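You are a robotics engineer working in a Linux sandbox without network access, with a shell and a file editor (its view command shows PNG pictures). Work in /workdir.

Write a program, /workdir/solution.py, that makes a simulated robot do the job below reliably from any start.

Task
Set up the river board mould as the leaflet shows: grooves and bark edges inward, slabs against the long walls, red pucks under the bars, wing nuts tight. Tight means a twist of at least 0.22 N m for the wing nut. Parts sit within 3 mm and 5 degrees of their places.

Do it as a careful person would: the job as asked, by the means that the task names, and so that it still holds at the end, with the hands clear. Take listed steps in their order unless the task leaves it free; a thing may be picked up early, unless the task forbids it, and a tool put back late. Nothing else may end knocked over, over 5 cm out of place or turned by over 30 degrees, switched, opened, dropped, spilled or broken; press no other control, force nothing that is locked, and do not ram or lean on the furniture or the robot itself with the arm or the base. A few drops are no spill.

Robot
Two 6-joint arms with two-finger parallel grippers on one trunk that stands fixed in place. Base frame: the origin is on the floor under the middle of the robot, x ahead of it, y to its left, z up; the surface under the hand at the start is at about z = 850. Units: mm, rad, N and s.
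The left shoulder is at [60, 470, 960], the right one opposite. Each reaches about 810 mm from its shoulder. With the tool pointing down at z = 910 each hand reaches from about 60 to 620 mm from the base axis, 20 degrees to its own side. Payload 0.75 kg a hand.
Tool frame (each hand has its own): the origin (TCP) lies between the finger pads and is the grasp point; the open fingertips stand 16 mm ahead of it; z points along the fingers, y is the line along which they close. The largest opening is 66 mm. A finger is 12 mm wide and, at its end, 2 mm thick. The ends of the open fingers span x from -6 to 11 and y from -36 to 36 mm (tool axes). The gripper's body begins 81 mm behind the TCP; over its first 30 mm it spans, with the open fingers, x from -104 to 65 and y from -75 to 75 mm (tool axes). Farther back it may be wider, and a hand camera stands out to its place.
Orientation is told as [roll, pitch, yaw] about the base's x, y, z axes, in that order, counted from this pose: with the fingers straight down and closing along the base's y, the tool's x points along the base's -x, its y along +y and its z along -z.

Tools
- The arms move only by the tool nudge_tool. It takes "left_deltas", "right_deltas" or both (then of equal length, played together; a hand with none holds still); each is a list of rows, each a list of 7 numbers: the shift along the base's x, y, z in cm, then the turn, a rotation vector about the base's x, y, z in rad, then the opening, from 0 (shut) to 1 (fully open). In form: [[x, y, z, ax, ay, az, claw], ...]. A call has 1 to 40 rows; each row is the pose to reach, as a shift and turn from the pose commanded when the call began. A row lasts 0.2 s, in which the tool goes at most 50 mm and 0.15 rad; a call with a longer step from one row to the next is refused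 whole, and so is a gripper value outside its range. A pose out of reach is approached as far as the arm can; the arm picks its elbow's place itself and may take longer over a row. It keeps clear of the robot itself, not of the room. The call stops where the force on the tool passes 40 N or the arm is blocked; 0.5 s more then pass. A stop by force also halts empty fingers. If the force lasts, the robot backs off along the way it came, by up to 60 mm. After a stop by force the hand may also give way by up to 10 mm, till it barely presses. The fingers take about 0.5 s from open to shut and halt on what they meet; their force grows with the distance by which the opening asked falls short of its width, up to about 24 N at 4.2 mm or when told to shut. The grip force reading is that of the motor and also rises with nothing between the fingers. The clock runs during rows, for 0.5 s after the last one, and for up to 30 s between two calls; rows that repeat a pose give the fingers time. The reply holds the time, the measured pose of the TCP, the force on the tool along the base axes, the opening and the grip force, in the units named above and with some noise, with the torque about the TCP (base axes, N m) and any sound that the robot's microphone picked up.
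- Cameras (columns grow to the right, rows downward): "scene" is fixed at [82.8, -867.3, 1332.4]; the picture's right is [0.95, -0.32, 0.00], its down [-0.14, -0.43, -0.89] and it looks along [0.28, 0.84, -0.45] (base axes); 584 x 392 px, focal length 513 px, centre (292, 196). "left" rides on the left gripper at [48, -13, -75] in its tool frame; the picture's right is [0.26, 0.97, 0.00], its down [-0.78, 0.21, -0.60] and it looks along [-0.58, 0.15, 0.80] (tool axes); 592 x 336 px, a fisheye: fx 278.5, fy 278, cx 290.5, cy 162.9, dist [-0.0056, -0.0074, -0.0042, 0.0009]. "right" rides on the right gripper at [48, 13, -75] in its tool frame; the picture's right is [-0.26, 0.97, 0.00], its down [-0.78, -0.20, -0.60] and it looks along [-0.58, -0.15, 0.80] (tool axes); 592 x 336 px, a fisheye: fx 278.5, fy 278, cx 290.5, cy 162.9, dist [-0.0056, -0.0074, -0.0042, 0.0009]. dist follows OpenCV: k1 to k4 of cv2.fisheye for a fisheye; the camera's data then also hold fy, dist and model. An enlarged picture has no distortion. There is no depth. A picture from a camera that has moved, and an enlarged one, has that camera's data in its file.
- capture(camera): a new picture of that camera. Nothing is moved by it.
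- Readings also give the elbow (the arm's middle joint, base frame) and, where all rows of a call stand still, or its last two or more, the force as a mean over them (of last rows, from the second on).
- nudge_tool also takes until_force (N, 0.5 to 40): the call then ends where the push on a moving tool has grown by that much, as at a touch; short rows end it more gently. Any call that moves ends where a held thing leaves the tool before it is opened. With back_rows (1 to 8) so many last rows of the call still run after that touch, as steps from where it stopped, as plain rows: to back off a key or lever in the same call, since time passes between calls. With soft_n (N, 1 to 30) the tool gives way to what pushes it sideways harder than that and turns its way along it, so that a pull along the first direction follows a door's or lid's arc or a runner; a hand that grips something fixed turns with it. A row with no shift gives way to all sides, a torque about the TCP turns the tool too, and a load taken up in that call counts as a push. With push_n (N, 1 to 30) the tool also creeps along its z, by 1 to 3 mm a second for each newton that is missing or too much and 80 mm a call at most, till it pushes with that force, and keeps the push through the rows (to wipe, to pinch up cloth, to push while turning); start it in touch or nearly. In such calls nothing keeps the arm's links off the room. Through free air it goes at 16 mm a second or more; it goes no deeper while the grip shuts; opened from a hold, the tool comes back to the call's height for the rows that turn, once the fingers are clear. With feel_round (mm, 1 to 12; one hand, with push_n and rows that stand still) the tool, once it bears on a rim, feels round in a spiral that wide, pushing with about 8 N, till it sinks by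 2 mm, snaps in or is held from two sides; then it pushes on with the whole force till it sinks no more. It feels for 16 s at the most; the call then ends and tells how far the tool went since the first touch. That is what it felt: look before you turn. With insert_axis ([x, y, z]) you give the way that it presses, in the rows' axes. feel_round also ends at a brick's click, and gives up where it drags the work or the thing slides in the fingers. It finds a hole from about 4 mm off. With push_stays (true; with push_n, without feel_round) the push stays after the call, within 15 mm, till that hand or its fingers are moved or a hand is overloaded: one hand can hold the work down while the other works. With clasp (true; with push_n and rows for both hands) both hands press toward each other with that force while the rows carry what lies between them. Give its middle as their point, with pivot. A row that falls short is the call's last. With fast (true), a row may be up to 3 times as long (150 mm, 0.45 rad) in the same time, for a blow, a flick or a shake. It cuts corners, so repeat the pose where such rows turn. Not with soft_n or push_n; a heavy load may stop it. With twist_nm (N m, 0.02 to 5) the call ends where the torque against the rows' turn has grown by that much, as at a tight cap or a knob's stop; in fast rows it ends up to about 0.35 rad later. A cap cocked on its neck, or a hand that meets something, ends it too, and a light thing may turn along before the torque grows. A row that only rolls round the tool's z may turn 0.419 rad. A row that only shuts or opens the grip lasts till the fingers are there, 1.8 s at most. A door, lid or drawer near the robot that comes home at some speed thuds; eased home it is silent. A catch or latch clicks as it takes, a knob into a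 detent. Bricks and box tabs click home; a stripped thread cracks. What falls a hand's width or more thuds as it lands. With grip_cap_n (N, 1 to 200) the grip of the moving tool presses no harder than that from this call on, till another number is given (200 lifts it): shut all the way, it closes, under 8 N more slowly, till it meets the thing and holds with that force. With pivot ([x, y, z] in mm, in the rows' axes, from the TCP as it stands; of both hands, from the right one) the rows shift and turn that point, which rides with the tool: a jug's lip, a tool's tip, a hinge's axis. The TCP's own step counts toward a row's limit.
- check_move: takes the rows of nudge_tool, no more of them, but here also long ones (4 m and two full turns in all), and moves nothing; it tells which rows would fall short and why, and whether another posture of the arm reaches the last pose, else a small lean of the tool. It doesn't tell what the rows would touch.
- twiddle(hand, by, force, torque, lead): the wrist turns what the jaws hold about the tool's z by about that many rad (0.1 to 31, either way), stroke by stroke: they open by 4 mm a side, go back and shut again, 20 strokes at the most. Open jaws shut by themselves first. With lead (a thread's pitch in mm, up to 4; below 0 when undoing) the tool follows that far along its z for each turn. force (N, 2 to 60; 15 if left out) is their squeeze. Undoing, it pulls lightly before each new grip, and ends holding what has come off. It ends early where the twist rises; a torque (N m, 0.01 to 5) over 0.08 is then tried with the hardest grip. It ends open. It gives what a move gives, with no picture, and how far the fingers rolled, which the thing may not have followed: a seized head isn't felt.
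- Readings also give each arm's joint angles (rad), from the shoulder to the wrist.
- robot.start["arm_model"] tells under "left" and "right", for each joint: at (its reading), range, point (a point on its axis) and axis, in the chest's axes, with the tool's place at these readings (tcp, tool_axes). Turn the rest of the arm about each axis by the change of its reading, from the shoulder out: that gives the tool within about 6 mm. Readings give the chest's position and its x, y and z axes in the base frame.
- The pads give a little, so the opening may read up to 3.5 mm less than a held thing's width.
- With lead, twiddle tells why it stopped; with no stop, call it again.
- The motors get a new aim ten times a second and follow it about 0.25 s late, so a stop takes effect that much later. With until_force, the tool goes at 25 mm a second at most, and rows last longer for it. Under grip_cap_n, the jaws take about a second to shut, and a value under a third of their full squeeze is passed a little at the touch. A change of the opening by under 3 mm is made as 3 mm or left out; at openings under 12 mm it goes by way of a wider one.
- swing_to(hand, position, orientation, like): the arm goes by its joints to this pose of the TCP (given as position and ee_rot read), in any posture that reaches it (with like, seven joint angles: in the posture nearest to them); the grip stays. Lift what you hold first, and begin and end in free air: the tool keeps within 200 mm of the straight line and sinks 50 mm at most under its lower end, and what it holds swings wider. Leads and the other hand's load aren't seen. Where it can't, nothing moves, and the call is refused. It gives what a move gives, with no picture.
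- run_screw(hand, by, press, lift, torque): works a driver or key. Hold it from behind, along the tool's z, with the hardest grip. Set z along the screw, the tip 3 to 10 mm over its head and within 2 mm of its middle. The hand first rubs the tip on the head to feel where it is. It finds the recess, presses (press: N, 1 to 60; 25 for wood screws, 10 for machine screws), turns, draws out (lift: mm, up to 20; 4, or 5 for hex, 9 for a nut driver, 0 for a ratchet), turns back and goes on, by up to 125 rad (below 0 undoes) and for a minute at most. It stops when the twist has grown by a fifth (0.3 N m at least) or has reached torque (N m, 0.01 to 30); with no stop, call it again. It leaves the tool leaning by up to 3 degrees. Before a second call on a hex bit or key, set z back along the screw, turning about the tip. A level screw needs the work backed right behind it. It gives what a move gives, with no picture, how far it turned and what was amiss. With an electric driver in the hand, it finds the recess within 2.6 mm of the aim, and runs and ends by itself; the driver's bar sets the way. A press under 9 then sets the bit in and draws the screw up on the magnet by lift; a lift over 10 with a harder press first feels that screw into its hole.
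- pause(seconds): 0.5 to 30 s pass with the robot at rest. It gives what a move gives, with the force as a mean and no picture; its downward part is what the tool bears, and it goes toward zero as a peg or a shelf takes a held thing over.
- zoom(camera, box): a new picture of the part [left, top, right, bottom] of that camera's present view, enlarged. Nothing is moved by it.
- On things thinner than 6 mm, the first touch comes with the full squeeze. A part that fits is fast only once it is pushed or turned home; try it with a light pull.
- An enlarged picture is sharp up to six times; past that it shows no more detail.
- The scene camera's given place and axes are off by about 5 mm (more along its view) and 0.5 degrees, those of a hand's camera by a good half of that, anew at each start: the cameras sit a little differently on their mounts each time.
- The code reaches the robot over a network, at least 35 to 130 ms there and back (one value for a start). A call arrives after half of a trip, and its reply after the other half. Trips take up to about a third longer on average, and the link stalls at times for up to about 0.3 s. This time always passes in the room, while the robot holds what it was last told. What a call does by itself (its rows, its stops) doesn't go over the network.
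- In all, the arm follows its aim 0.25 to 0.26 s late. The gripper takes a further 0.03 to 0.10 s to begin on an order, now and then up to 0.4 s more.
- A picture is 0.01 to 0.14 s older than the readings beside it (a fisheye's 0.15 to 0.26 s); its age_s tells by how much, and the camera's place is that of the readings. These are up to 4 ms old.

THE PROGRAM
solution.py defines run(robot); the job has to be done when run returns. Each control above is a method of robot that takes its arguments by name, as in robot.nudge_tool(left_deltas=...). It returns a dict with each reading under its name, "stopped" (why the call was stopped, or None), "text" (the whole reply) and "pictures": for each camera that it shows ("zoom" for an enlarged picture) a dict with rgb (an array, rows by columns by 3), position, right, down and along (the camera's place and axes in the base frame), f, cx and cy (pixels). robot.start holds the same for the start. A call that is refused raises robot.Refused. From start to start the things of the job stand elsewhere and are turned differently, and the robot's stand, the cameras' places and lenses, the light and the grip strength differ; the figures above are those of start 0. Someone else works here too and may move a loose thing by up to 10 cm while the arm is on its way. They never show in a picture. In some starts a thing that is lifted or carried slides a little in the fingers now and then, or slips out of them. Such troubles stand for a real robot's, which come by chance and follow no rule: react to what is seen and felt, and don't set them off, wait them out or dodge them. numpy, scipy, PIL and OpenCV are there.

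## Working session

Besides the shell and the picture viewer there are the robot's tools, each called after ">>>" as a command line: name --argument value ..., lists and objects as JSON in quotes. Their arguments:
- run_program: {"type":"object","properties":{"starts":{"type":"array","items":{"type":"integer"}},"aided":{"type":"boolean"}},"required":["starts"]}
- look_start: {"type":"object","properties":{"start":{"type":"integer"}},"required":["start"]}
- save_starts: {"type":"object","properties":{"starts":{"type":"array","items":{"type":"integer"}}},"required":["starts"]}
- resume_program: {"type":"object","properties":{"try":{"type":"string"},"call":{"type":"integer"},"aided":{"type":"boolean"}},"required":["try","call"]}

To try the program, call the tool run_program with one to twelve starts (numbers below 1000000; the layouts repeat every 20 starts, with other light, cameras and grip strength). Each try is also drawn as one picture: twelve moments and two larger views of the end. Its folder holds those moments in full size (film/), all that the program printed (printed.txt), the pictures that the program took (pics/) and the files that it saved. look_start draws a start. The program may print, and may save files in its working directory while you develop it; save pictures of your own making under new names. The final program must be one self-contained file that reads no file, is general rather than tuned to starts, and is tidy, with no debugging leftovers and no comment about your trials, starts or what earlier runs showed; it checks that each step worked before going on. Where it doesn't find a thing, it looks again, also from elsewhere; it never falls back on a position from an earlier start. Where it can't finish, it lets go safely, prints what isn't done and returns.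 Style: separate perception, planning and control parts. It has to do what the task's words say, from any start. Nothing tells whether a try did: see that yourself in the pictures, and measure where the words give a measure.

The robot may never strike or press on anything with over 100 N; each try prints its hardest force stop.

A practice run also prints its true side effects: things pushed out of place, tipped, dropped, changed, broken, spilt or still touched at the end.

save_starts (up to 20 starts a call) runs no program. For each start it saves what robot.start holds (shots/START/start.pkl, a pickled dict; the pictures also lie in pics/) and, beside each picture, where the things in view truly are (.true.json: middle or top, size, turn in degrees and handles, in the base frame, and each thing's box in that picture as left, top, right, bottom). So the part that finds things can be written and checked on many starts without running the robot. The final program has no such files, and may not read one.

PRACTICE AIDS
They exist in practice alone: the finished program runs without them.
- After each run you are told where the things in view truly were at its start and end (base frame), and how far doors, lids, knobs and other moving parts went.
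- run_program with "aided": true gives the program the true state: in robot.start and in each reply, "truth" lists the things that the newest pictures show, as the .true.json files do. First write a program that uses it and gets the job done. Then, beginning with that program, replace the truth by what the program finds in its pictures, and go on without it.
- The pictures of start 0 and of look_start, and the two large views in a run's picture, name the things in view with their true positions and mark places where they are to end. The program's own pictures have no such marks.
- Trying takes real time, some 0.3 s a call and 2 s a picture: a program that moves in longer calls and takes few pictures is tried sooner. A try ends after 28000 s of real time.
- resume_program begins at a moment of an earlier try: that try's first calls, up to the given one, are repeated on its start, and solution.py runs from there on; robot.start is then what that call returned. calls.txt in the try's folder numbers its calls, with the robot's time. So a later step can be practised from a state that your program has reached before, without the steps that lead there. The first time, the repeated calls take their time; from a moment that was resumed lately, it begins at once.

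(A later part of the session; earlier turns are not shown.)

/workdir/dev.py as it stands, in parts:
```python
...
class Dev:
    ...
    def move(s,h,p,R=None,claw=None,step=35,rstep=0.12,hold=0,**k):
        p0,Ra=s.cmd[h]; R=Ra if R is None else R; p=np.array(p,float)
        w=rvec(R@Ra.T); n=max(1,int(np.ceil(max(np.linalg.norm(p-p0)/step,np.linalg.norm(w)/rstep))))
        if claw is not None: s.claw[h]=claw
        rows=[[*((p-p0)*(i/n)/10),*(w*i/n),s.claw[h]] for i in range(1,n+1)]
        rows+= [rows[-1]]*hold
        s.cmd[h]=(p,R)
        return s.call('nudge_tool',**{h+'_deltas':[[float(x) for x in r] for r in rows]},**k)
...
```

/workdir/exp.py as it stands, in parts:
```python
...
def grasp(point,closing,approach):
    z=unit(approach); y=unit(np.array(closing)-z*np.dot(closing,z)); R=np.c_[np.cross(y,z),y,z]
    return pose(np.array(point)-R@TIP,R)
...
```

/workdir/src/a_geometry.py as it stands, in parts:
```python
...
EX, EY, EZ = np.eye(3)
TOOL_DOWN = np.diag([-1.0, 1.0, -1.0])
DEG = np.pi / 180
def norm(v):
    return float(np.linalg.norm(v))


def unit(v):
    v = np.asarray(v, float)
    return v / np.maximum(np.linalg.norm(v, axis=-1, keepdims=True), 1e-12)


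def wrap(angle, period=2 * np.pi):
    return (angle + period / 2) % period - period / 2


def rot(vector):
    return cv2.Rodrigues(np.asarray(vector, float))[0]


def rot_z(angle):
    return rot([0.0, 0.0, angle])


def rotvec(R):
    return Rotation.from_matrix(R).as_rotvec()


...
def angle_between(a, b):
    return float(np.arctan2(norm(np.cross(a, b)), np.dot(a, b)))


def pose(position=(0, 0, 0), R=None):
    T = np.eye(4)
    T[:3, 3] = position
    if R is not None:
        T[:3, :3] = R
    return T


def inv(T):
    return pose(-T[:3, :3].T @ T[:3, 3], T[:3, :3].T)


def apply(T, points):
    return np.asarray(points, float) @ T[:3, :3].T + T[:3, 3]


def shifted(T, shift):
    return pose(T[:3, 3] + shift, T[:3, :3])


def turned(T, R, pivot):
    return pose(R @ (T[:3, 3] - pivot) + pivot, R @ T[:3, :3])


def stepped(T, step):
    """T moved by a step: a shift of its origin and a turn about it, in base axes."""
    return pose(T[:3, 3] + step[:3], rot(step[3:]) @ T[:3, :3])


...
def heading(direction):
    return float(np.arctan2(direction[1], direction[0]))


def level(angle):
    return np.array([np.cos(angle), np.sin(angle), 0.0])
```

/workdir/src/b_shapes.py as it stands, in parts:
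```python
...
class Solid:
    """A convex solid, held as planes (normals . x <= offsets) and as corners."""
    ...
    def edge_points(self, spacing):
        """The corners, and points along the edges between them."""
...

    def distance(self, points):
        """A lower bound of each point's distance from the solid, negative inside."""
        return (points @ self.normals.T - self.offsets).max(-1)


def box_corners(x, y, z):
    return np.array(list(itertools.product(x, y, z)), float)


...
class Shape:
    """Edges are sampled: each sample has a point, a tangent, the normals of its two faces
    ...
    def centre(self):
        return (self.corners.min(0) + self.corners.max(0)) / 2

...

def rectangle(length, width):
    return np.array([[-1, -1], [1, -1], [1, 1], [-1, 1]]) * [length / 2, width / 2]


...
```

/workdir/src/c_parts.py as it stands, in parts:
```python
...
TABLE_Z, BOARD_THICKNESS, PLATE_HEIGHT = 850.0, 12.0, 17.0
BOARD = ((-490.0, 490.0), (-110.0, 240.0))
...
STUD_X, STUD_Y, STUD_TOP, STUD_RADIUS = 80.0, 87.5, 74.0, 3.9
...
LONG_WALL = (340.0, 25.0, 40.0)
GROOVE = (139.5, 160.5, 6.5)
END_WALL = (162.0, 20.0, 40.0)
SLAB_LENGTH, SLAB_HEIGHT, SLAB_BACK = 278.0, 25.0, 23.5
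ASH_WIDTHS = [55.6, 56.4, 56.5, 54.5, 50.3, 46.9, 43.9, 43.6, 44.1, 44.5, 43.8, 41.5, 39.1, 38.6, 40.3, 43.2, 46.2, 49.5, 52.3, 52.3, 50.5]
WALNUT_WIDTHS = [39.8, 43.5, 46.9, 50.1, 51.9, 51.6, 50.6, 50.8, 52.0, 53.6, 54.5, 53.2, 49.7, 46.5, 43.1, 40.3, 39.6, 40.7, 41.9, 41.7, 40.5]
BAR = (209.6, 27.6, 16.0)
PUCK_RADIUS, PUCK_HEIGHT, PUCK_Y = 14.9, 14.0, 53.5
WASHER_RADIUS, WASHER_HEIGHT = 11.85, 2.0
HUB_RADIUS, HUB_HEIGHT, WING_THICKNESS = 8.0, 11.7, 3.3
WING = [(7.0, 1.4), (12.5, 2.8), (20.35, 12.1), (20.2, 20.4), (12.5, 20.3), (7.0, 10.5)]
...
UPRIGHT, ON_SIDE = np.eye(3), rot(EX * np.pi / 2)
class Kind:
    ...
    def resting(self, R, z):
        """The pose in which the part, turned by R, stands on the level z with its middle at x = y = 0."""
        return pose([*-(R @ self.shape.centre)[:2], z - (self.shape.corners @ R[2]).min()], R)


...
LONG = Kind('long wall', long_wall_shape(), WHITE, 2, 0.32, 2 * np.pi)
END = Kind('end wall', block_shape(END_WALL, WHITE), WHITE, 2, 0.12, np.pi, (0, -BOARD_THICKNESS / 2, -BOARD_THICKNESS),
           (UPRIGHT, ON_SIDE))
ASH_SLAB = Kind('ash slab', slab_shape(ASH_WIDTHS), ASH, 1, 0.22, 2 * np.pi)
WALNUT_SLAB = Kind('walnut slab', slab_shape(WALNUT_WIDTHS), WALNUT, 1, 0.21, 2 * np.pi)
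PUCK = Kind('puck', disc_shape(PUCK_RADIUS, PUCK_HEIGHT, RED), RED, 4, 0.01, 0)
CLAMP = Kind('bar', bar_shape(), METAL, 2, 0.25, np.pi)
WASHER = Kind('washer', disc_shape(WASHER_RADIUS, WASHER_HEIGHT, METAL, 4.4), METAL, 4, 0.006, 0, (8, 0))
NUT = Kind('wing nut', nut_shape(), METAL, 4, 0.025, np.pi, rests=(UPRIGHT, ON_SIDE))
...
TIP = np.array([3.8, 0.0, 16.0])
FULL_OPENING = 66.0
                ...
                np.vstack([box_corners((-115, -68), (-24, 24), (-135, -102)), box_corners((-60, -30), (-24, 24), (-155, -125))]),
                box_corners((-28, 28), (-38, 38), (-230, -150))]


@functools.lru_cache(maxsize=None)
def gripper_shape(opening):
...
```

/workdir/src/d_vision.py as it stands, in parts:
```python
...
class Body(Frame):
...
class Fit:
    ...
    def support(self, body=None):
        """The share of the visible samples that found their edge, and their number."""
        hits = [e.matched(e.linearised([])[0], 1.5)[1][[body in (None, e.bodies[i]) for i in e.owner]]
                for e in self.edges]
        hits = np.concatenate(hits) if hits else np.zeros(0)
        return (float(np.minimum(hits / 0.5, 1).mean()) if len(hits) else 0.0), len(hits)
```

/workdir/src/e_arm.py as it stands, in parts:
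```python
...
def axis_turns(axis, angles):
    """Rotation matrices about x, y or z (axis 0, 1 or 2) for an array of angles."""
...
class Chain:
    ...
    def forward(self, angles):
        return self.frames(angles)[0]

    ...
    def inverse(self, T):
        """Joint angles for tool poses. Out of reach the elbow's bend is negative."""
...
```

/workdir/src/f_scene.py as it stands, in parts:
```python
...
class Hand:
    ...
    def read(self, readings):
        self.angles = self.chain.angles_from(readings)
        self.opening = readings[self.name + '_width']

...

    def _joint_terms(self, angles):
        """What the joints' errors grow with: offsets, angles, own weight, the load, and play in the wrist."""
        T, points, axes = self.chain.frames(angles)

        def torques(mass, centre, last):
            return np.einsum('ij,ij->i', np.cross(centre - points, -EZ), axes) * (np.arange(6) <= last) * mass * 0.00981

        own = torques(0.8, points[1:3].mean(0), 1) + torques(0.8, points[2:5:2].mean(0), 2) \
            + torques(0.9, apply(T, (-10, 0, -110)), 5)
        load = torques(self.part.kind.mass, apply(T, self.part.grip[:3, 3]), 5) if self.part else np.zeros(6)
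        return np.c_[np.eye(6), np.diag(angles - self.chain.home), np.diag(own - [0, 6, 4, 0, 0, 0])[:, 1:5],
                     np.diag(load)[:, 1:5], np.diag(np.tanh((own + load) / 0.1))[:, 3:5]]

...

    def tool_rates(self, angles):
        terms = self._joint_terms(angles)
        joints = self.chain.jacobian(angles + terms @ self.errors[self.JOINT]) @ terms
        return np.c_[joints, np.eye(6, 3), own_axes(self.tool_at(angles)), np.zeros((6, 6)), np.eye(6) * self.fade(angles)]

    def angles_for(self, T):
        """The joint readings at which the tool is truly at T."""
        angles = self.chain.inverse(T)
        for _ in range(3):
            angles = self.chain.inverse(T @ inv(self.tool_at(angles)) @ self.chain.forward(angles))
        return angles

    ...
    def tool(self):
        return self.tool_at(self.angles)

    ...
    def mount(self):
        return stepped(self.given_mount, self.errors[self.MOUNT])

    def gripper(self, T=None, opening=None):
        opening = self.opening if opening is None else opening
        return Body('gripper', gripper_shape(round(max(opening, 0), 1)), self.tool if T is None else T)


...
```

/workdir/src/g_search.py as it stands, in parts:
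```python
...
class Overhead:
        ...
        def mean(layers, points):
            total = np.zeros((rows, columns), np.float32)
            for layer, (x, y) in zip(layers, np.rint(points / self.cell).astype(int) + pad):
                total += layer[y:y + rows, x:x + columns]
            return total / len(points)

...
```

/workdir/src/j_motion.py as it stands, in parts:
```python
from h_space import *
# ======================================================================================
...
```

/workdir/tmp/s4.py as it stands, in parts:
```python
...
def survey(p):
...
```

View /workdir/tmp/a.png

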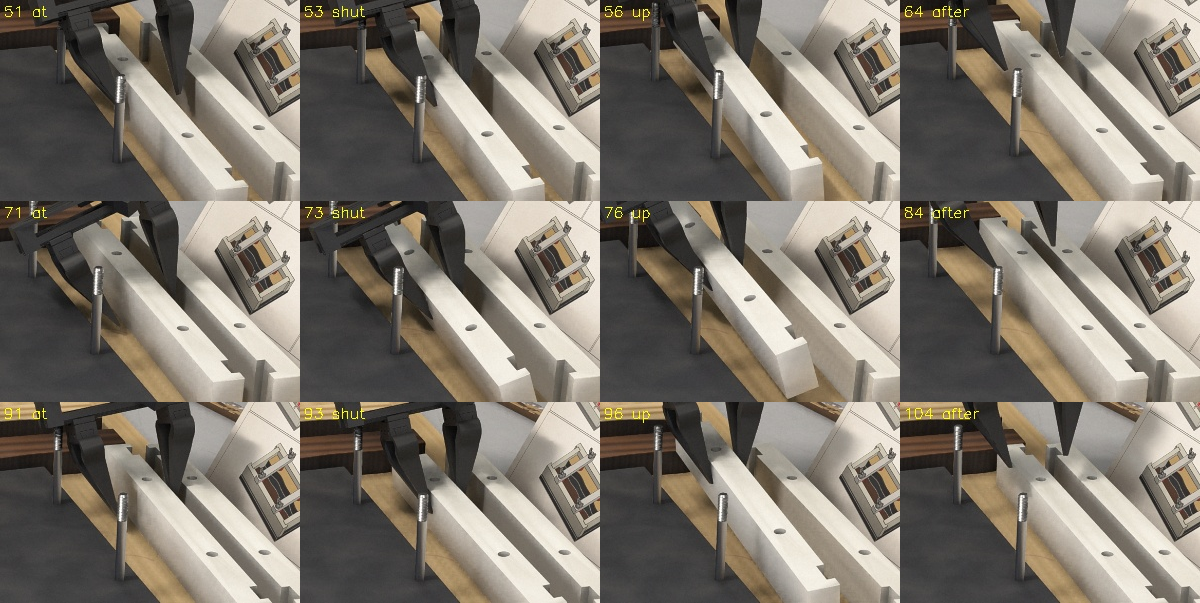

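```bash
cd /workdir; python3 - <<'EOF'
import re
def sub(path,a,b):
    s=open(path).read(); assert s.count(a)==1,(path,a,s.count(a)); open(path,'w').write(s.replace(a,b))
# geometry: batch friendly
sub('src/a_geometry.py','''    T = np.eye(4)
    T[:3, 3] = position
    if R is not None:
        T[:3, :3] = R
    return T


def inv(T):
    return pose(-T[:3, :3].T @ T[:3, 3], T[:3, :3].T)


def apply(T, points):
    return np.asarray(points, float) @ T[:3, :3].T + T[:3, 3]


def shifted(T, shift):
    return pose(T[:3, 3] + shift, T[:3, :3])
''','''    R = np.eye(3) if R is None else R
    T = np.zeros((*np.broadcast_shapes(np.shape(position)[:-1], R.shape[:-2]), 4, 4))
    T[..., :3, :3], T[..., :3, 3], T[..., 3, 3] = R, position, 1
    return T


def inv(T):
    return pose(-np.einsum('...ji,...j->...i', T[..., :3, :3], T[..., :3, 3]), np.swapaxes(T[..., :3, :3], -1, -2))


def apply(T, points):
    """One point or rows of points, moved by one pose or by each of many."""
    points = np.asarray(points, float)
    if points.ndim == 1:
        return T[..., :3, :3] @ points + T[..., :3, 3]
    return points @ np.swapaxes(T[..., :3, :3], -1, -2) + T[..., None, :3, 3]


def shifted(T, shift):
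    return pose(T[..., :3, 3] + shift, T[..., :3, :3])


def lifted(T, height):
    return shifted(T, np.multiply.outer(height, EZ))
''')
sub('src/a_geometry.py','''    return pose(R @ (T[:3, 3] - pivot) + pivot, R @ T[:3, :3])''','''    return pose((T[..., :3, 3] - pivot) @ R.T + pivot, R @ T[..., :3, :3])''')
sub('src/a_geometry.py','''def rotvec(R):''','''def turns(vectors):
    return Rotation.from_rotvec(vectors).as_matrix()


def rotvec(R):''')
sub('src/a_geometry.py','''    return pose(T[:3, 3] + step[:3], rot(step[3:]) @ T[:3, :3])''','''    return pose(T[..., :3, 3] + step[..., :3], turns(step[..., 3:]) @ T[..., :3, :3])''')
sub('src/a_geometry.py','''def rot(vector):
    return cv2.Rodrigues(np.asarray(vector, float))[0]
''','''def rot(vector):
    return Rotation.from_rotvec(np.array(vector, float)).as_matrix()
''')
sub('src/a_geometry.py','''def turns(vectors):
    return Rotation.from_rotvec(vectors).as_matrix()


''','')
sub('src/a_geometry.py','turns(step[..., 3:])','rot(step[..., 3:])')
sub('src/b_shapes.py','''    def distance(self, points):''','''    def surface_points(self, spacing):
        """Points all over the faces and edges."""
        axes = [np.linspace(a, b, int((b - a) / spacing) + 2) for a, b in zip(self.corners.min(0), self.corners.max(0))]
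        grid = box_corners(*axes)
        depths = self.offsets - grid @ self.normals.T
        points = grid + self.normals[depths.argmin(1)] * depths.min(1)[:, None]
        return np.vstack([self.edge_points(spacing), points[(np.abs(depths.min(1)) < spacing / 2) & (self.distance(points) < 0.1)]])

    def distance(self, points):''')
sub('src/b_shapes.py','''def box_corners(x, y, z):''','''def thinned(points, spacing):
    return points[np.sort(np.unique(np.round(points / spacing), axis=0, return_index=True)[1])]


def box_corners(x, y, z):''')
sub('src/b_shapes.py','''def rectangle(length, width):''','''def solid_shape(*corner_sets):
    shape = Shape(0)
    shape.solids = [Solid(corners) for corners in corner_sets]
    return shape


def rectangle(length, width):''')
s=open('src/f_scene.py').read()
a=s.index('    def _joint_terms'); b=s.index('    def tool_rates')
s=s[:a]+'''    def _torques(self, frames, mass, centre, last=5):
        _, points, axes = frames
        return (np.cross(centre[..., None, :] - points, -EZ) * axes).sum(-1) * (np.arange(6) <= last) * mass * 0.00981

    def load_torques(self, angles):
        """What the weight of the held part does to each joint, in N m."""
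        if not self.part:
            return np.zeros(angles.shape)
        frames = self.chain.frames(angles)
        return self._torques(frames, self.part.kind.mass, apply(frames[0] @ self.part.grip, self.part.shape.centre))

    def _joint_terms(self, angles):
        """What the joints' errors grow with: offsets, angles, own weight, the load, and play in the wrist."""
        T, points, _ = frames = self.chain.frames(angles)
        own = self._torques(frames, 0.8, points[..., 1:3, :].mean(-2), 1) + self._torques(frames, 0.8, points[..., 2:5:2, :].mean(-2), 2) \\
            + self._torques(frames, 0.9, apply(T, (-10, 0, -110)))
        load = self.load_torques(angles)
        causes = [(np.ones(angles.shape), 0, 6), (angles - self.chain.home, 0, 6), (own - [0, 6, 4, 0, 0, 0], 1, 5), (load, 1, 5),
                  (np.tanh((own + load) / 0.1), 3, 5)]
        return np.concatenate([(size[..., None] * np.eye(6))[..., first:end] for size, first, end in causes], -1)

    def fade(self, angles):
        """How much of the error that the last picture left unexplained still holds at these angles."""
        return np.exp(-np.linalg.norm(angles - self.drift_angles, axis=-1) / 0.5)

    def tool_at(self, angles):
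        T = self.chain.forward(angles + self._joint_terms(angles) @ self.errors[self.JOINT])
        T = T @ stepped(np.eye(4), self.errors[self.WRIST])
        return stepped(shifted(T, self.errors[self.BASE]), np.multiply.outer(self.fade(angles), self.errors[self.DRIFT]))

'''+s[b:]
open('src/f_scene.py','w').write(s)
sub('src/c_parts.py','''                box_corners((-28, 28), (-38, 38), (-230, -150))]
''','''                box_corners((-28, 28), (-38, 38), (-230, -150))]
CAMERA_BODY = box_corners((20, 67), (-28, 28), (-100, -70))
''')
EOF
cat > src/h_space.py <<'EOF'
from g_search import *
# ======================================================================================
# Planning 1: free space, reach, routes and places to look from
# ======================================================================================

BOARD_TOP, TABLE_TOP = -PLATE_HEIGHT, -PLATE_HEIGHT - BOARD_THICKNESS
FURNITURE = solid_shape(box_corners(*BOARD, (TABLE_TOP, BOARD_TOP)))
KEEP_OUT = solid_shape(np.vstack([box_corners((-200, 300), (256, 520), (TABLE_TOP,)), box_corners((-200, 300), (405, 520), (300,))]),
                       box_corners((610, 800), (-150, 400), (TABLE_TOP, 150)), box_corners((-950, -770), (-150, 400), (TABLE_TOP, 150)))


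class Relief:
    """The height of the table and all that stands on it, on a grid."""

    CELL, LOW, SIZE = 1.5, np.array([90.0, -850.0]), (480, 1200)

    def __init__(self, mould, bodies):
        self.heights = np.full(self.SIZE, mould[2, 3] + TABLE_TOP, np.float32)
        self.grown = {0: self.heights}
        for body in [Body('board', FURNITURE, mould), Body('keep out', KEEP_OUT, mould), *bodies]:
            for solid in body.shape.solids:
                self._draw(solid, body.T)

    def _cells(self, points):
        return np.clip(np.rint((points[..., :2] - self.LOW) / self.CELL).astype(int), 0, np.array(self.SIZE) - 1)

    def _draw(self, solid, T):
        corners = apply(T, solid.corners)
        low, high = self._cells(corners.min(0)), self._cells(corners.max(0)) + 1
        cells = np.stack(np.mgrid[low[0]:high[0], low[1]:high[1]], -1) * self.CELL + self.LOW
        outline, normals = ConvexHull(corners[:, :2]).equations, solid.normals @ T[:3, :3].T
        inside = (cells @ outline[:, :2].T + outline[:, 2]).max(-1) < 0.3
        up = normals[:, 2] > 0.2
        top = (((solid.offsets + normals @ T[:3, 3])[up] - cells @ normals[up, :2].T) / normals[up, 2]).min(-1)
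        window = self.heights[low[0]:high[0], low[1]:high[1]]
        window[inside] = np.maximum(window, top)[inside]

    def at(self, points, margin=0):
        """The greatest height within margin of each point."""
        if margin not in self.grown:
            size = 2 * round(margin / self.CELL) + 1
            self.grown[margin] = cv2.dilate(self.heights, cv2.getStructuringElement(cv2.MORPH_ELLIPSE, (size, size)))
        cells = self._cells(points)
        return self.grown[margin][cells[..., 0], cells[..., 1]]

    def rise(self, points, margin):
        """How far each cloud of points has to rise to be over all that lies within margin of it."""
        return (self.at(points, margin) - points[..., 2]).max(-1)


@functools.lru_cache(maxsize=None)
def gripper_clouds(opening):
    """Points on the fingers, and on the rest of the gripper."""
    solids = [*gripper_shape(opening).solids, Solid(CAMERA_BODY)]
    fingers = np.vstack([solid.surface_points(6.0) for solid in solids[0:3:2]])
    rest = np.vstack([solid.surface_points(14.0) for solid in [solids[1], *solids[3:]]])
    return thinned(fingers, 2.0), thinned(rest[rest[:, 2] > -170], 7.0)


def tool_cloud(hand, opening=None):
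    """Points on the gripper and on what it holds, in the tool's frame."""
    held = [apply(hand.part.grip, hand.part.shape.cloud)] if hand.part else []
    return np.vstack([*gripper_clouds(round(max(hand.opening if opening is None else opening, 0))), *held])


def strain(chain, angles):
    """A cost of postures that grows towards the arm's limits, and is infinite at them."""
    room = np.minimum(angles - chain.limits[0], chain.limits[1] - angles)
    cost = (np.maximum(1 - room / [0.3, 0.3, 0.45, 0.3, 0.3, 0.4], 0) ** 2 * [1, 1, 3, 1, 1, 1]).sum(-1)
    return np.where((room > [0.03, 0.03, 0.08, 0.03, 0.03, 0.1]).all(-1), cost, np.inf)


def raised_angles(hand, angles, heights):
    """Joint angles that hold the tool so much higher, and nearer to the shoulder where it is out of reach."""
    chain = hand.chain
    T = lifted(chain.forward(angles), heights)
    wrist = chain.wrist(T)
    reach = np.maximum(np.linalg.norm(chain.wrist(chain.forward(angles)), axis=-1), sum(chain.lengths[1:3]) - 10)
    share = np.sqrt(np.maximum(reach ** 2 - wrist[..., 2] ** 2, 1)) / np.linalg.norm(wrist[..., :2], axis=-1)
    raised = chain.inverse(shifted(T, wrist * [1, 1, 0] * (np.minimum(share, 1)[..., None] - 1)))
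    return np.clip(angles + wrap(raised - angles), *chain.limits)


def arched(heights):
    """The lowest arch that lies over a row of heights."""
    stations = np.arange(len(heights))
    points = np.vstack([np.c_[stations, heights], [[0, -1], [stations[-1], -1]]])
    corners = np.sort(ConvexHull(points).vertices)[:-2]
    return np.interp(stations, corners, heights[corners])


def route(hand, relief, goal, cloud, margin=18, gap=22):
    """A path of joint angles to the goal that arches over everything on the way."""
    direct = np.linspace(hand.angles, goal, int(np.abs(goal - hand.angles) @ [35, 35, 25, 12, 12, 9]) + 3)
    heights = np.zeros(len(direct))
    for _ in range(3):
        rise = relief.rise(apply(hand.tool_at(raised_angles(hand, direct, heights)), cloud), margin)
        heights = arched(np.clip(heights + rise + gap, heights, 250))
    return [*raised_angles(hand, direct, heights), goal]


def viewpoints(hand, target, distance, yaw=None):
    """Joint angles from which the camera sees the target clear of the fingers, the best first.
    Steep views are preferred, and the tool's yaw is to be near the given one."""
    radial = heading(target - hand.chain.shoulder)
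    turns, leans = np.meshgrid(np.arange(-165, 166, 15) * DEG, np.arange(-20, 61, 5) * DEG)
    turns, leans = turns.ravel(), leans.ravel()
    R = rot_z(radial) @ axis_turns(1, -leans) @ axis_turns(2, turns) @ TOOL_DOWN
    sight = R @ hand.mount[:3, :3] @ unit([0, -0.3, 1])
    angles = hand.chain.inverse(pose(target - sight * distance - R @ hand.mount[:3, 3], R))
    wanted = radial + wrap(-hand.angles[5]) if yaw is None else yaw
    cost = 4 * np.arccos(-sight[:, 2]) ** 2 + strain(hand.chain, angles) \
        + np.abs(wrap(radial + turns - wanted)) * (0.3 if yaw is None else 3)
    return [angles[i] for i in np.argsort(cost) if np.isfinite(cost[i])]
EOF
cat > src/i_plan.py <<'EOF'
from h_space import *
# ======================================================================================
# Planning 2: where each part belongs, and the grasps and stopovers that take it there
# ======================================================================================

FLIPPED, ON_END = rot(EX * np.pi), rot(EY * np.pi / 2)
SLAB_Y = STUD_Y - LONG_WALL[1] / 2 - SLAB_BACK
SLAB_GAP = 23.0
BAR_TOP = LONG_WALL[2] + BAR[2]
NUT_START = STUD_TOP - 9.0


class Place:
    """Where a part belongs in the mould's frame. It is set down at the offset from there, straight
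    down from the height entry."""

    def __init__(self, kind, position, yaw, entry, offset=(0, 0, 0)):
        self.kind, self.T, self.entry, self.offset = kind, pose(position, rot_z(yaw)), entry, np.array(offset, float)

    def poses(self, mould):
        """All poses that the part may be set down in."""
        period = 15 * DEG if self.kind in (PUCK, WASHER, NUT) else self.kind.period
        turns = [rot_z(yaw) for yaw in np.arange(0, 2 * np.pi - 0.01, period)]
        if self.kind in (END, CLAMP):
            turns += [R @ FLIPPED for R in turns]
        return [mould @ shifted(self.T, self.offset) @ turned(np.eye(4), R, self.kind.shape.centre * EZ) for R in turns]


def leaflet():
    """The places to fill, step by step."""
    sides, corners = (-1, 1), list(itertools.product((-1, 1), (1, -1)))
    return [[Place(LONG, (0, y * STUD_Y, 0), np.pi * (y > 0), STUD_TOP) for y in sides],
            [Place(END, (x * (GROOVE[0] + GROOVE[1]) / 2, 0, 0), np.pi / 2, LONG_WALL[2]) for x in sides],
            [Place(kind, (0, y * SLAB_Y, 0), np.pi * (y > 0), END_WALL[2], (0, -y * SLAB_GAP, 0))
             for kind, y in ((WALNUT_SLAB, -1), (ASH_SLAB, 1))],
            [Place(PUCK, (x * STUD_X, y * PUCK_Y, SLAB_HEIGHT), 0, 10) for x, y in corners],
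            [Place(CLAMP, (x * STUD_X, 0, LONG_WALL[2]), np.pi / 2, STUD_TOP - LONG_WALL[2]) for x in sides],
            [Place(WASHER, (x * STUD_X, y * STUD_Y, BAR_TOP), 0, STUD_TOP - BAR_TOP) for x, y in corners],
            [Place(NUT, (x * STUD_X, y * STUD_Y, BAR_TOP + WASHER_HEIGHT), 0, STUD_TOP - NUT_START,
                   (0, 0, NUT_START - BAR_TOP - WASHER_HEIGHT)) for x, y in corners]]


def pinches(kind):
    """The ways to pinch a part: the point between the pads, the line along which they close, the
    width there, and how far the fingertips reach past the point."""
    if kind is LONG:
        return [((x, 0, 28), EY, LONG_WALL[1], 8) for x in range(-60, 61, 15)]
    if kind is END:
        return [((x, 0, 20), axis, width, 4) for x in (-55, -25, 0, 25, 55) for axis, width in ((EY, END_WALL[1]), (EZ, END_WALL[2]))]
    if kind in (ASH_SLAB, WALNUT_SLAB):
        widths = ASH_WIDTHS if kind is ASH_SLAB else WALNUT_WIDTHS
        xs = np.linspace(-SLAB_LENGTH / 2, SLAB_LENGTH / 2, len(widths))
        return [((xs[i], widths[i] / 2 - SLAB_BACK, 17), EY, widths[i], 5) for i in range(5, len(widths) - 5)
                if abs(widths[i + 1] - widths[i - 1]) < 3]
    if kind is CLAMP:
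        return [((x, 0, 8), EY, BAR[1], 4) for x in range(-45, 46, 15)]
    if kind is NUT:
        return [((0, 0, 6.5), EY, 2 * HUB_RADIUS, 3.5), ((0, 0, 16), EX, 2 * WING[2][0], 4)]
    radius, height = (PUCK_RADIUS, PUCK_HEIGHT) if kind is PUCK else (WASHER_RADIUS, WASHER_HEIGHT)
    return [((0, 0, height / 2), level(yaw), 2 * radius, 3.5) for yaw in np.arange(0, 180, 15) * DEG]


@functools.lru_cache(maxsize=None)
class Grasps:
    """The tool's poses in a part's frame, with the point and width pinched and a cost for the twist in the grip."""

    def __init__(self, kind):
        rows = []
        leans = {END: range(-180, 180, 15), NUT: range(-60, 61, 5), LONG: range(-40, 41, 5)}.get(kind, range(-40, 41, 10))
        for (point, closing, width, sink), side, lean in itertools.product(pinches(kind), (1, -1), leans):
            z = rot(closing * lean * DEG) @ (-EY if closing[2] else -EZ)
            R = np.c_[np.cross(side * closing, z), side * closing, z]
            T = pose(point - R @ (TIP - [0.3, 0, sink]), R)
            body = apply(T, gripper_clouds(round(width))[1])
            if min(solid.distance(body).min() for solid in kind.shape.solids) > 4:
                rows.append((T, point, width, 2 * (kind.mass * point[0] / 16) ** 2 + (point[0] / 100) ** 2 + 3 * (kind is NUT and width > 20)))
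        self.poses, self.points, self.widths, self.costs = map(np.array, zip(*rows))


def lean_cost(tool_z, tool_x):
    """Steep tools and steep views from the camera are preferred."""
    lean, sight = (np.arccos(np.clip(-v[..., 2], -1, 1)) for v in (tool_z, 0.9 * tool_z - 0.436 * tool_x))
    return np.where(lean < 62 * DEG, 2 * lean ** 2 + sight ** 2, np.inf)


def fitting(relief, kind, tools, openings):
    """How well open grippers fit in among the things: a cost, and how far each has to rise to clear the support."""
    costs, lifts = np.zeros(len(tools)), np.zeros(len(tools))
    openings = np.minimum(np.rint(openings), FULL_OPENING)
    for opening in np.unique(openings):
        some = openings == opening
        fingers, body = (apply(tools[some], cloud) for cloud in gripper_clouds(opening))
        lift = np.maximum(relief.rise(fingers, 1.5) + (0 if kind is WASHER else 2), 0)
        tight = 0.5 * (relief.rise(fingers, 3) > lift + 1) + 0.4 * (relief.rise(fingers, 6) > lift + 1) \
            + 1.0 * (relief.rise(body, 12) + 12 > lift)
        costs[some] = np.where((lift < 6) & (relief.rise(body, 6) + 5 < lift), tight + 0.05 * lift, np.inf)
        lifts[some] = lift
    return costs, lifts


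class Options:
    """What each hand's grasps cost on a part at one pose, with the tool's poses and openings. Of
    the given skews about the part's length and gaps beside it, the best one counts."""

    def __init__(self, hands, relief, kind, T, entry, gaps, skews=(0,)):
        grasps = Grasps(kind)
        self.T, shape = T, (len(hands), len(grasps.costs))
        self.costs, self.tools, self.openings = np.full(shape, np.inf), np.zeros((*shape, 4, 4)), np.zeros(shape)
        for skew, (h, hand) in itertools.product(skews, enumerate(hands)):
            pivot = grasps.points.mean(0)
            tools = T @ turned(grasps.poses, rot(EX * skew), pivot)
            costs = grasps.costs + lean_cost(tools[:, :3, 2], tools[:, :3, 0]) + 8 * skew ** 2 + 0.3 * bool(skew)
            near = np.linalg.norm(hand.chain.wrist(tools), axis=1) < sum(hand.chain.lengths[1:3]) + 15
            some = np.flatnonzero(np.isfinite(costs) & near & (np.abs((T @ grasps.poses)[:, 2, 1]) < 0.15))
            if len(some):
                costs[some] += strain(hand.chain, hand.angles_for(lifted(tools[some], np.array([[0], [entry]])).reshape(-1, 4, 4))).reshape(2, -1).max(0)
            some = some[np.isfinite(costs[some])]
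            for rank, gap in enumerate(gaps):
                openings = np.minimum(grasps.widths[some] + 2 * gap + 45 * abs(skew), FULL_OPENING)
                tight, lifts = fitting(relief, kind, tools[some], openings)
                better = costs[some] + tight + 0.6 * rank < self.costs[h, some]
                self.costs[h, some[better]] = (costs[some] + tight + 0.6 * rank)[better]
                self.tools[h, some[better]], self.openings[h, some[better]] = lifted(tools[some], lifts)[better], openings[better]


def least_costs(hands, kind, poses):
    """Lower bounds of the costs of all grasps at many poses, by pose, hand and grasp."""
    grasps = Grasps(kind)
    xs, ys, zs = (np.einsum('pij,gj->pgi', poses[:, :3, :3], grasps.poses[:, :3, i]).astype(np.float32) for i in range(3))
    costs, bounds = np.where(np.abs(ys[..., 2]) < 0.15, grasps.costs + lean_cost(zs, xs), np.inf), []
    for hand in hands:
        wrists = apply(poses, apply(grasps.poses, [0, 0, -hand.chain.lengths[5]])) - hand.chain.shoulder
        spare = sum(hand.chain.lengths[1:3]) - np.linalg.norm(wrists, axis=-1)
        bounds.append(costs + np.where(spare > 3, 2 * np.maximum(1 - spare / 35, 0) ** 2, np.inf))
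    return np.stack(bounds, 1).astype(np.float32)


def stopovers(mould, part, relief, support):
    """Poses in which a part can be put down for a while, on the board or on what is already in place."""
    kind, upright = part.kind, abs(part.T[2, 2]) > 0.7
    rests = [FLIPPED if part.T[2, 2] < -0.7 else UPRIGHT]
    if kind is END and not upright:
        rests = [UPRIGHT, FLIPPED] + [ON_END, ON_END.T] * bool(abs(part.T[2, 0]) < 0.7)
    spots = box_corners((-330, -230, -110, -45, 0, 45, 110, 230, 300), (-52, 0, 52), (0,))
    grid = box_corners(np.linspace(-1, 1, 41 if kind.shape.radius > 50 else 9), np.linspace(-1, 1, 9), (0,))
    yaws = np.arange(0, 360, 30 if len(rests) > 1 else 15) * DEG if kind.period else np.arange(0, 360, 30) * DEG
    found = []
    for R in rests:
        frames = (mould @ pose(spots[:, None], axis_turns(2, yaws))).reshape(-1, 4, 4)
        footprints = apply(frames, grid * (np.ptp(kind.shape.corners @ R.T, axis=0) / 2 + 3))
        top = relief.at(footprints, 6).max(1)
        borne = support.at(footprints) > top[:, None] - 0.9
        corners = (grid[:, None, :2] * box_corners((-1, 1), (-1, 1), (0,))[:, :2]).min(-1) > (0.45 if kind.shape.radius > 50 else 0.9)
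        steady = (borne[..., None] & corners).any(1).all(1)
        found += [lifted(frame @ kind.resting(R, 0), np.median(support.at(points)[bears]) - frame[2, 3])
                  for frame, points, bears in zip(frames[steady], footprints[steady], borne[steady])]
    return np.array(found).reshape(-1, 4, 4)


class Move:
    """One hand picks a part up and puts it down at the pose T, which fills a place or is a stopover."""

    def __init__(self, part, hands, start, choice, T, place, cost):
        h, g = np.unravel_index(choice, start.costs.shape)
        grasps = Grasps(part.kind)
        self.part, self.hand, self.T, self.place, self.cost = part, hands[h], T, place, cost
        self.tool, self.opening, self.point, self.width = start.tools[h, g], start.openings[h, g], grasps.points[g], grasps.widths[g]
        self.closing = grasps.poses[g, :3, 1]


class Planner:
    """Finds the first move of the cheapest way, by at most two stopovers, from a part's pose to one of the places."""

    STOPOVER = 5.0

    def __init__(self, scene, plate, part, places):
        self.scene, self.mould, self.part, self.kind, self.hands = scene, plate.T, part, part.kind, scene.hands
        self.relief = Relief(self.mould, [p for p in scene.parts if p is not part])
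        skews = np.arange(-24, 25, 8) * DEG if self.kind is LONG and abs(part.T[2, 2]) > 0.9 else (0,)
        self.start = Options(self.hands, Relief(self.mould, scene.parts), self.kind, part.T, 25, (7, 4), skews)
        self.ends = [(place, T) for place in places for T in place.poses(self.mould)]
        self.end_costs = np.array([self._end_costs(*end) for end in self.ends])
        self.fixed = [plate] + [p for p in scene.parts if p.place]

    def _end_costs(self, place, T):
        costs = Options(self.hands, self.relief, self.kind, T, place.entry + 8, (3,)).costs
        if self.kind is NUT:
            costs = np.where(Grasps(NUT).widths < 20, costs + 3 * lean_cost(*np.moveaxis(Grasps(NUT).poses[:, :3, 2::-2], -1, 0)), np.inf)
        return costs.ravel()

    def _move(self, costs, T, place, rest=0.0):
        total = self.start.costs.ravel() + costs
        return Move(self.part, self.hands, self.start, total.argmin(), T, place, total.min() + rest)

    def direct(self):
        best = (self.end_costs + self.start.costs.ravel()).min(1).argmin()
        return self._move(self.end_costs[best], *self.ends[best][::-1])

    def by_stopover(self, limit):
        """The best move to a stopover, if the whole way costs less than the limit."""
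        poses = stopovers(self.mould, self.part, self.relief, Relief(self.mould, self.fixed))
        if not len(poses):
            return None
        costs = least_costs(self.hands, self.kind, poses).reshape(len(poses), -1)
        checked, last = np.zeros(len(poses), bool), self.end_costs.min(0)
        for _ in range(200):
            one = (costs + last).min(1) + self.STOPOVER
            onward = costs + one[:, None]
            two = (costs + onward.min(0)).min(1) + self.STOPOVER
            totals = (costs + self.start.costs.ravel()).min(1) + np.minimum(one, two)
            first = totals.argmin()
            if totals[first] >= limit:
                return None
            needed = [first] + [(onward + costs[first]).min(1).argmin()] * bool(two[first] < one[first])
            if checked[needed].all():
                return self._move(costs[first], poses[first], None, min(one[first], two[first]))
            for i in needed:
                if not checked[i]:
                    exact = Options(self.hands, self.relief, self.kind, poses[i], 25, (7, 4)).costs.ravel()
                    costs[i], checked[i] = np.maximum(exact - 0.7, costs[i]), True
        return None


def next_move(scene, plate, parts, places):
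    """The cheapest move that brings one of the parts towards one of the places, or None."""
    planners = [Planner(scene, plate, part, [place for place in places if place.kind is part.kind]) for part in parts]
    best = min((planner.direct() for planner in planners), key=lambda move: move.cost)
    for planner in sorted(planners, key=lambda planner: planner.start.costs.min()):
        if best.cost > planner.start.costs.min() + planner.end_costs.min() + Planner.STOPOVER + 1:
            best = planner.by_stopover(best.cost - 1) or best
    return best if np.isfinite(best.cost) else None
EOF
sed -i 's/^from h_space import \*/from i_plan import */' src/j_motion.py
cat > tmp/p1.py <<'EOF'
import sys; sys.path.insert(0,'/workdir')
from exp import *
import copy,json
sv=load('/workdir/runs/012_start0/survey.ck'); sc=sv.scene
dx,dy=float(sys.argv[1]),float(sys.argv[2]); mode=sys.argv[3] if len(sys.argv)>3 else ''
for p in sc.parts: p.T=shifted(p.T,[dx,dy,0])
M=sv.plate.T
W=[p for p in sc.parts if p.kind is LONG]; W.sort(key=lambda p:p.at[0])
if 'a' in mode: W[0].T=W[0].T@pose(R=rot_z(np.pi))
if 'b' in mode: W[1].T=W[1].T@pose(R=rot_z(np.pi))
if 'f' in mode:
    e=max((p for p in sc.parts if p.kind is END),key=lambda p:p.at[1]); e.T=M@pose((-560,60,0),rot_z(0.6))@END.resting(ON_SIDE,TABLE_TOP)
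def mp(T): T=inv(M)@T; return f'({T[0,3]:.0f},{T[1,3]:.0f},{T[2,3]:.0f} yaw {heading(T[:3,0])/DEG:.0f} up {T[2,:3].round(1)})'
t0=time.time();n=0
for step in leaflet():
    for _ in range(14):
        places=[q for q in step if not any(p.place is q for p in sc.parts)]
        parts=[p for p in sc.parts if not p.place and any(q.kind is p.kind for q in places)]
        if not parts: break
        t=time.time(); m=next_move(sc,sv.plate,parts,places); n+=1
        if m is None: print('  NO PLAN',step[0].kind.name,[mp(p.T) for p in parts]); break
        q=m.hand.angles_for(m.tool); Rm=M[:3,:3].T@m.tool[:3,:3]
        print(f'{m.part.name:11s} {m.hand.name[0]} {mp(m.part.T)} -> {mp(m.T)} {"P" if m.place else "s"} c {m.cost:.1f} pt {m.point[0]:.0f} w {m.width:.0f} op {m.opening:.0f} lean {angle_between(Rm[:,2],-EZ)/DEG:.0f} skew {np.arcsin(Rm[2,1])/DEG:.0f} cam {np.arcsin(Rm[2,0])/DEG:.0f} bend {q[2]:.2f} t {time.time()-t:.1f}')
        m.part.T=m.T; m.part.place=m.place
        if m.place: m.part.T=shifted(m.T,-M[:3,:3]@m.place.offset)
        if 'w' in mode and step[0].kind is not LONG: sys.exit()
print(n,'moves',time.time()-t0)
EOF
python3 tmp/p1.py 0 0
```

```text
long wall   l (0,150,-17 yaw -0 up [ 0. -0.  1.]) -> (0,-87,0 yaw 0 up [0. 0. 1.]) P c 2.6 pt 0 w 25 op 58 lean 28 skew -24 cam 14 bend 0.74 t 1.1
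long wall   r (0,210,-17 yaw -180 up [0. 0. 1.]) -> (0,88,-0 yaw -180 up [-0. -0.  1.]) P c 4.4 pt -30 w 25 op 52 lean 38 skew 16 cam 33 bend 0.68 t 0.3
end wall    l (-536,135,-24 yaw 126 up [-0.1 -0.1  1. ]) -> (-150,0,-0 yaw 90 up [ 0. -0.  1.]) P c 0.7 pt 0 w 20 op 34 lean 11 skew 5 cam 10 bend 1.29 t 0.7
end wall    l (-461,-45,-18 yaw 124 up [-0.  0.  1.]) -> (-0,0,-0 yaw 15 up [0. 0. 1.]) s c 6.1 pt 0 w 20 op 34 lean 15 skew -2 cam 15 bend 2.11 t 0.4
end wall    r (-0,0,-0 yaw 15 up [0. 0. 1.]) -> (150,0,0 yaw -90 up [-0.  0.  1.]) P c 0.3 pt 0 w 20 op 34 lean 15 skew 0 cam 15 bend 0.77 t 0.3
ash slab    l (-328,55,-17 yaw -90 up [ 0. -0.  1.]) -> (0,28,0 yaw -180 up [-0. -0.  1.]) P c 1.7 pt -14 w 44 op 58 lean 10 skew -0 cam 10 bend 1.63 t 0.5
walnut slab l (-235,55,-17 yaw -90 up [-0. -0.  1.]) -> (0,-28,-0 yaw 0 up [0. 0. 1.]) P c 2.9 pt 0 w 54 op 62 lean 0 skew -0 cam 0 bend 1.39 t 0.1
puck        r (342,10,-17 yaw 96 up [0. 0. 1.]) -> (80,54,25 yaw -120 up [-0.  0.  1.]) P c 0.3 pt 0 w 30 op 44 lean 10 skew 0 cam 10 bend 1.79 t 13.0
puck        r (342,-60,-17 yaw 96 up [0. 0. 1.]) -> (80,-53,25 yaw 75 up [ 0. -0.  1.]) P c 0.3 pt 0 w 30 op 44 lean 10 skew 0 cam 10 bend 2.02 t 9.0
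puck        r (346,91,-17 yaw 93 up [0. 0. 1.]) -> (-80,54,25 yaw -150 up [-0.  0.  1.]) P c 4.0 pt 0 w 30 op 44 lean 30 skew -0 cam 30 bend 1.57 t 4.6
puck        r (373,208,-17 yaw 96 up [0. 0. 1.]) -> (45,0,-0 yaw 0 up [0. 0. 1.]) s c 6.4 pt 0 w 30 op 44 lean 10 skew 0 cam 10 bend 1.02 t 1.7
puck        l (45,0,-0 yaw 0 up [0. 0. 1.]) -> (-80,-54,25 yaw 165 up [-0. -0.  1.]) P c 1.8 pt 0 w 30 op 44 lean 10 skew 0 cam 10 bend 0.69 t 1.1
bar         r (222,35,-17 yaw -90 up [-0. -0.  1.]) -> (80,0,40 yaw -90 up [-0.  0.  1.]) P c 0.5 pt 0 w 28 op 42 lean 20 skew -0 cam 20 bend 1.76 t 0.7
bar         r (282,35,-17 yaw -90 up [-0.  0.  1.]) -> (0,-0,40 yaw 105 up [ 0. -0.  1.]) s c 6.2 pt 0 w 28 op 42 lean 20 skew -0 cam 20 bend 1.45 t 0.5
bar         l (0,-0,40 yaw 105 up [ 0. -0.  1.]) -> (-80,0,40 yaw 90 up [ 0. -0.  1.]) P c 0.5 pt 0 w 28 op 42 lean 20 skew 0 cam 20 bend 0.94 t 0.2
washer      r (396,-60,-9 yaw 93 up [0. 0. 1.]) -> (80,-87,56 yaw -15 up [0. 0. 1.]) P c 0.4 pt 0 w 24 op 38 lean 10 skew 0 cam 10 bend 2.11 t 11.7
washer      r (395,80,-9 yaw 103 up [0. 0. 1.]) -> (80,88,56 yaw -30 up [0. 0. 1.]) P c 0.5 pt 0 w 24 op 38 lean 10 skew 0 cam 10 bend 1.68 t 5.7
washer      r (395,10,-9 yaw 94 up [0. 0. 1.]) -> (-80,-87,56 yaw -60 up [0. 0. 1.]) P c 1.3 pt 0 w 24 op 38 lean 30 skew 0 cam 30 bend 1.63 t 3.5
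washer      r (395,150,-9 yaw 96 up [0. 0. 1.]) -> (-80,88,56 yaw 75 up [ 0. -0.  1.]) P c 3.0 pt 0 w 24 op 38 lean 40 skew -0 cam 40 bend 1.87 t 0.6
wing nut    r (458,-60,-17 yaw 180 up [0. 0. 1.]) -> (80,-87,65 yaw 15 up [0. 0. 1.]) P c 0.7 pt 0 w 16 op 30 lean 10 skew 0 cam 10 bend 2.29 t 4.2
wing nut    r (458,10,-17 yaw 180 up [0. 0. 1.]) -> (80,88,65 yaw 0 up [0. 0. 1.]) P c 1.9 pt 0 w 16 op 24 lean 15 skew 0 cam 15 bend 2.05 t 2.0
wing nut    r (468,41,-9 yaw -29 up [-0.  1. -0.]) -> (0,52,25 yaw -180 up [-0. -0.  1.]) s c 16.6 pt 0 w 41 op 55 lean 45 skew 2 cam -45 bend 2.43 t 0.9
wing nut    l (0,52,25 yaw -180 up [-0. -0.  1.]) -> (-80,-87,65 yaw 0 up [0. 0. 1.]) P c 1.7 pt 0 w 16 op 30 lean 10 skew -0 cam 10 bend 0.63 t 0.7
23 moves 63.814892292022705
```

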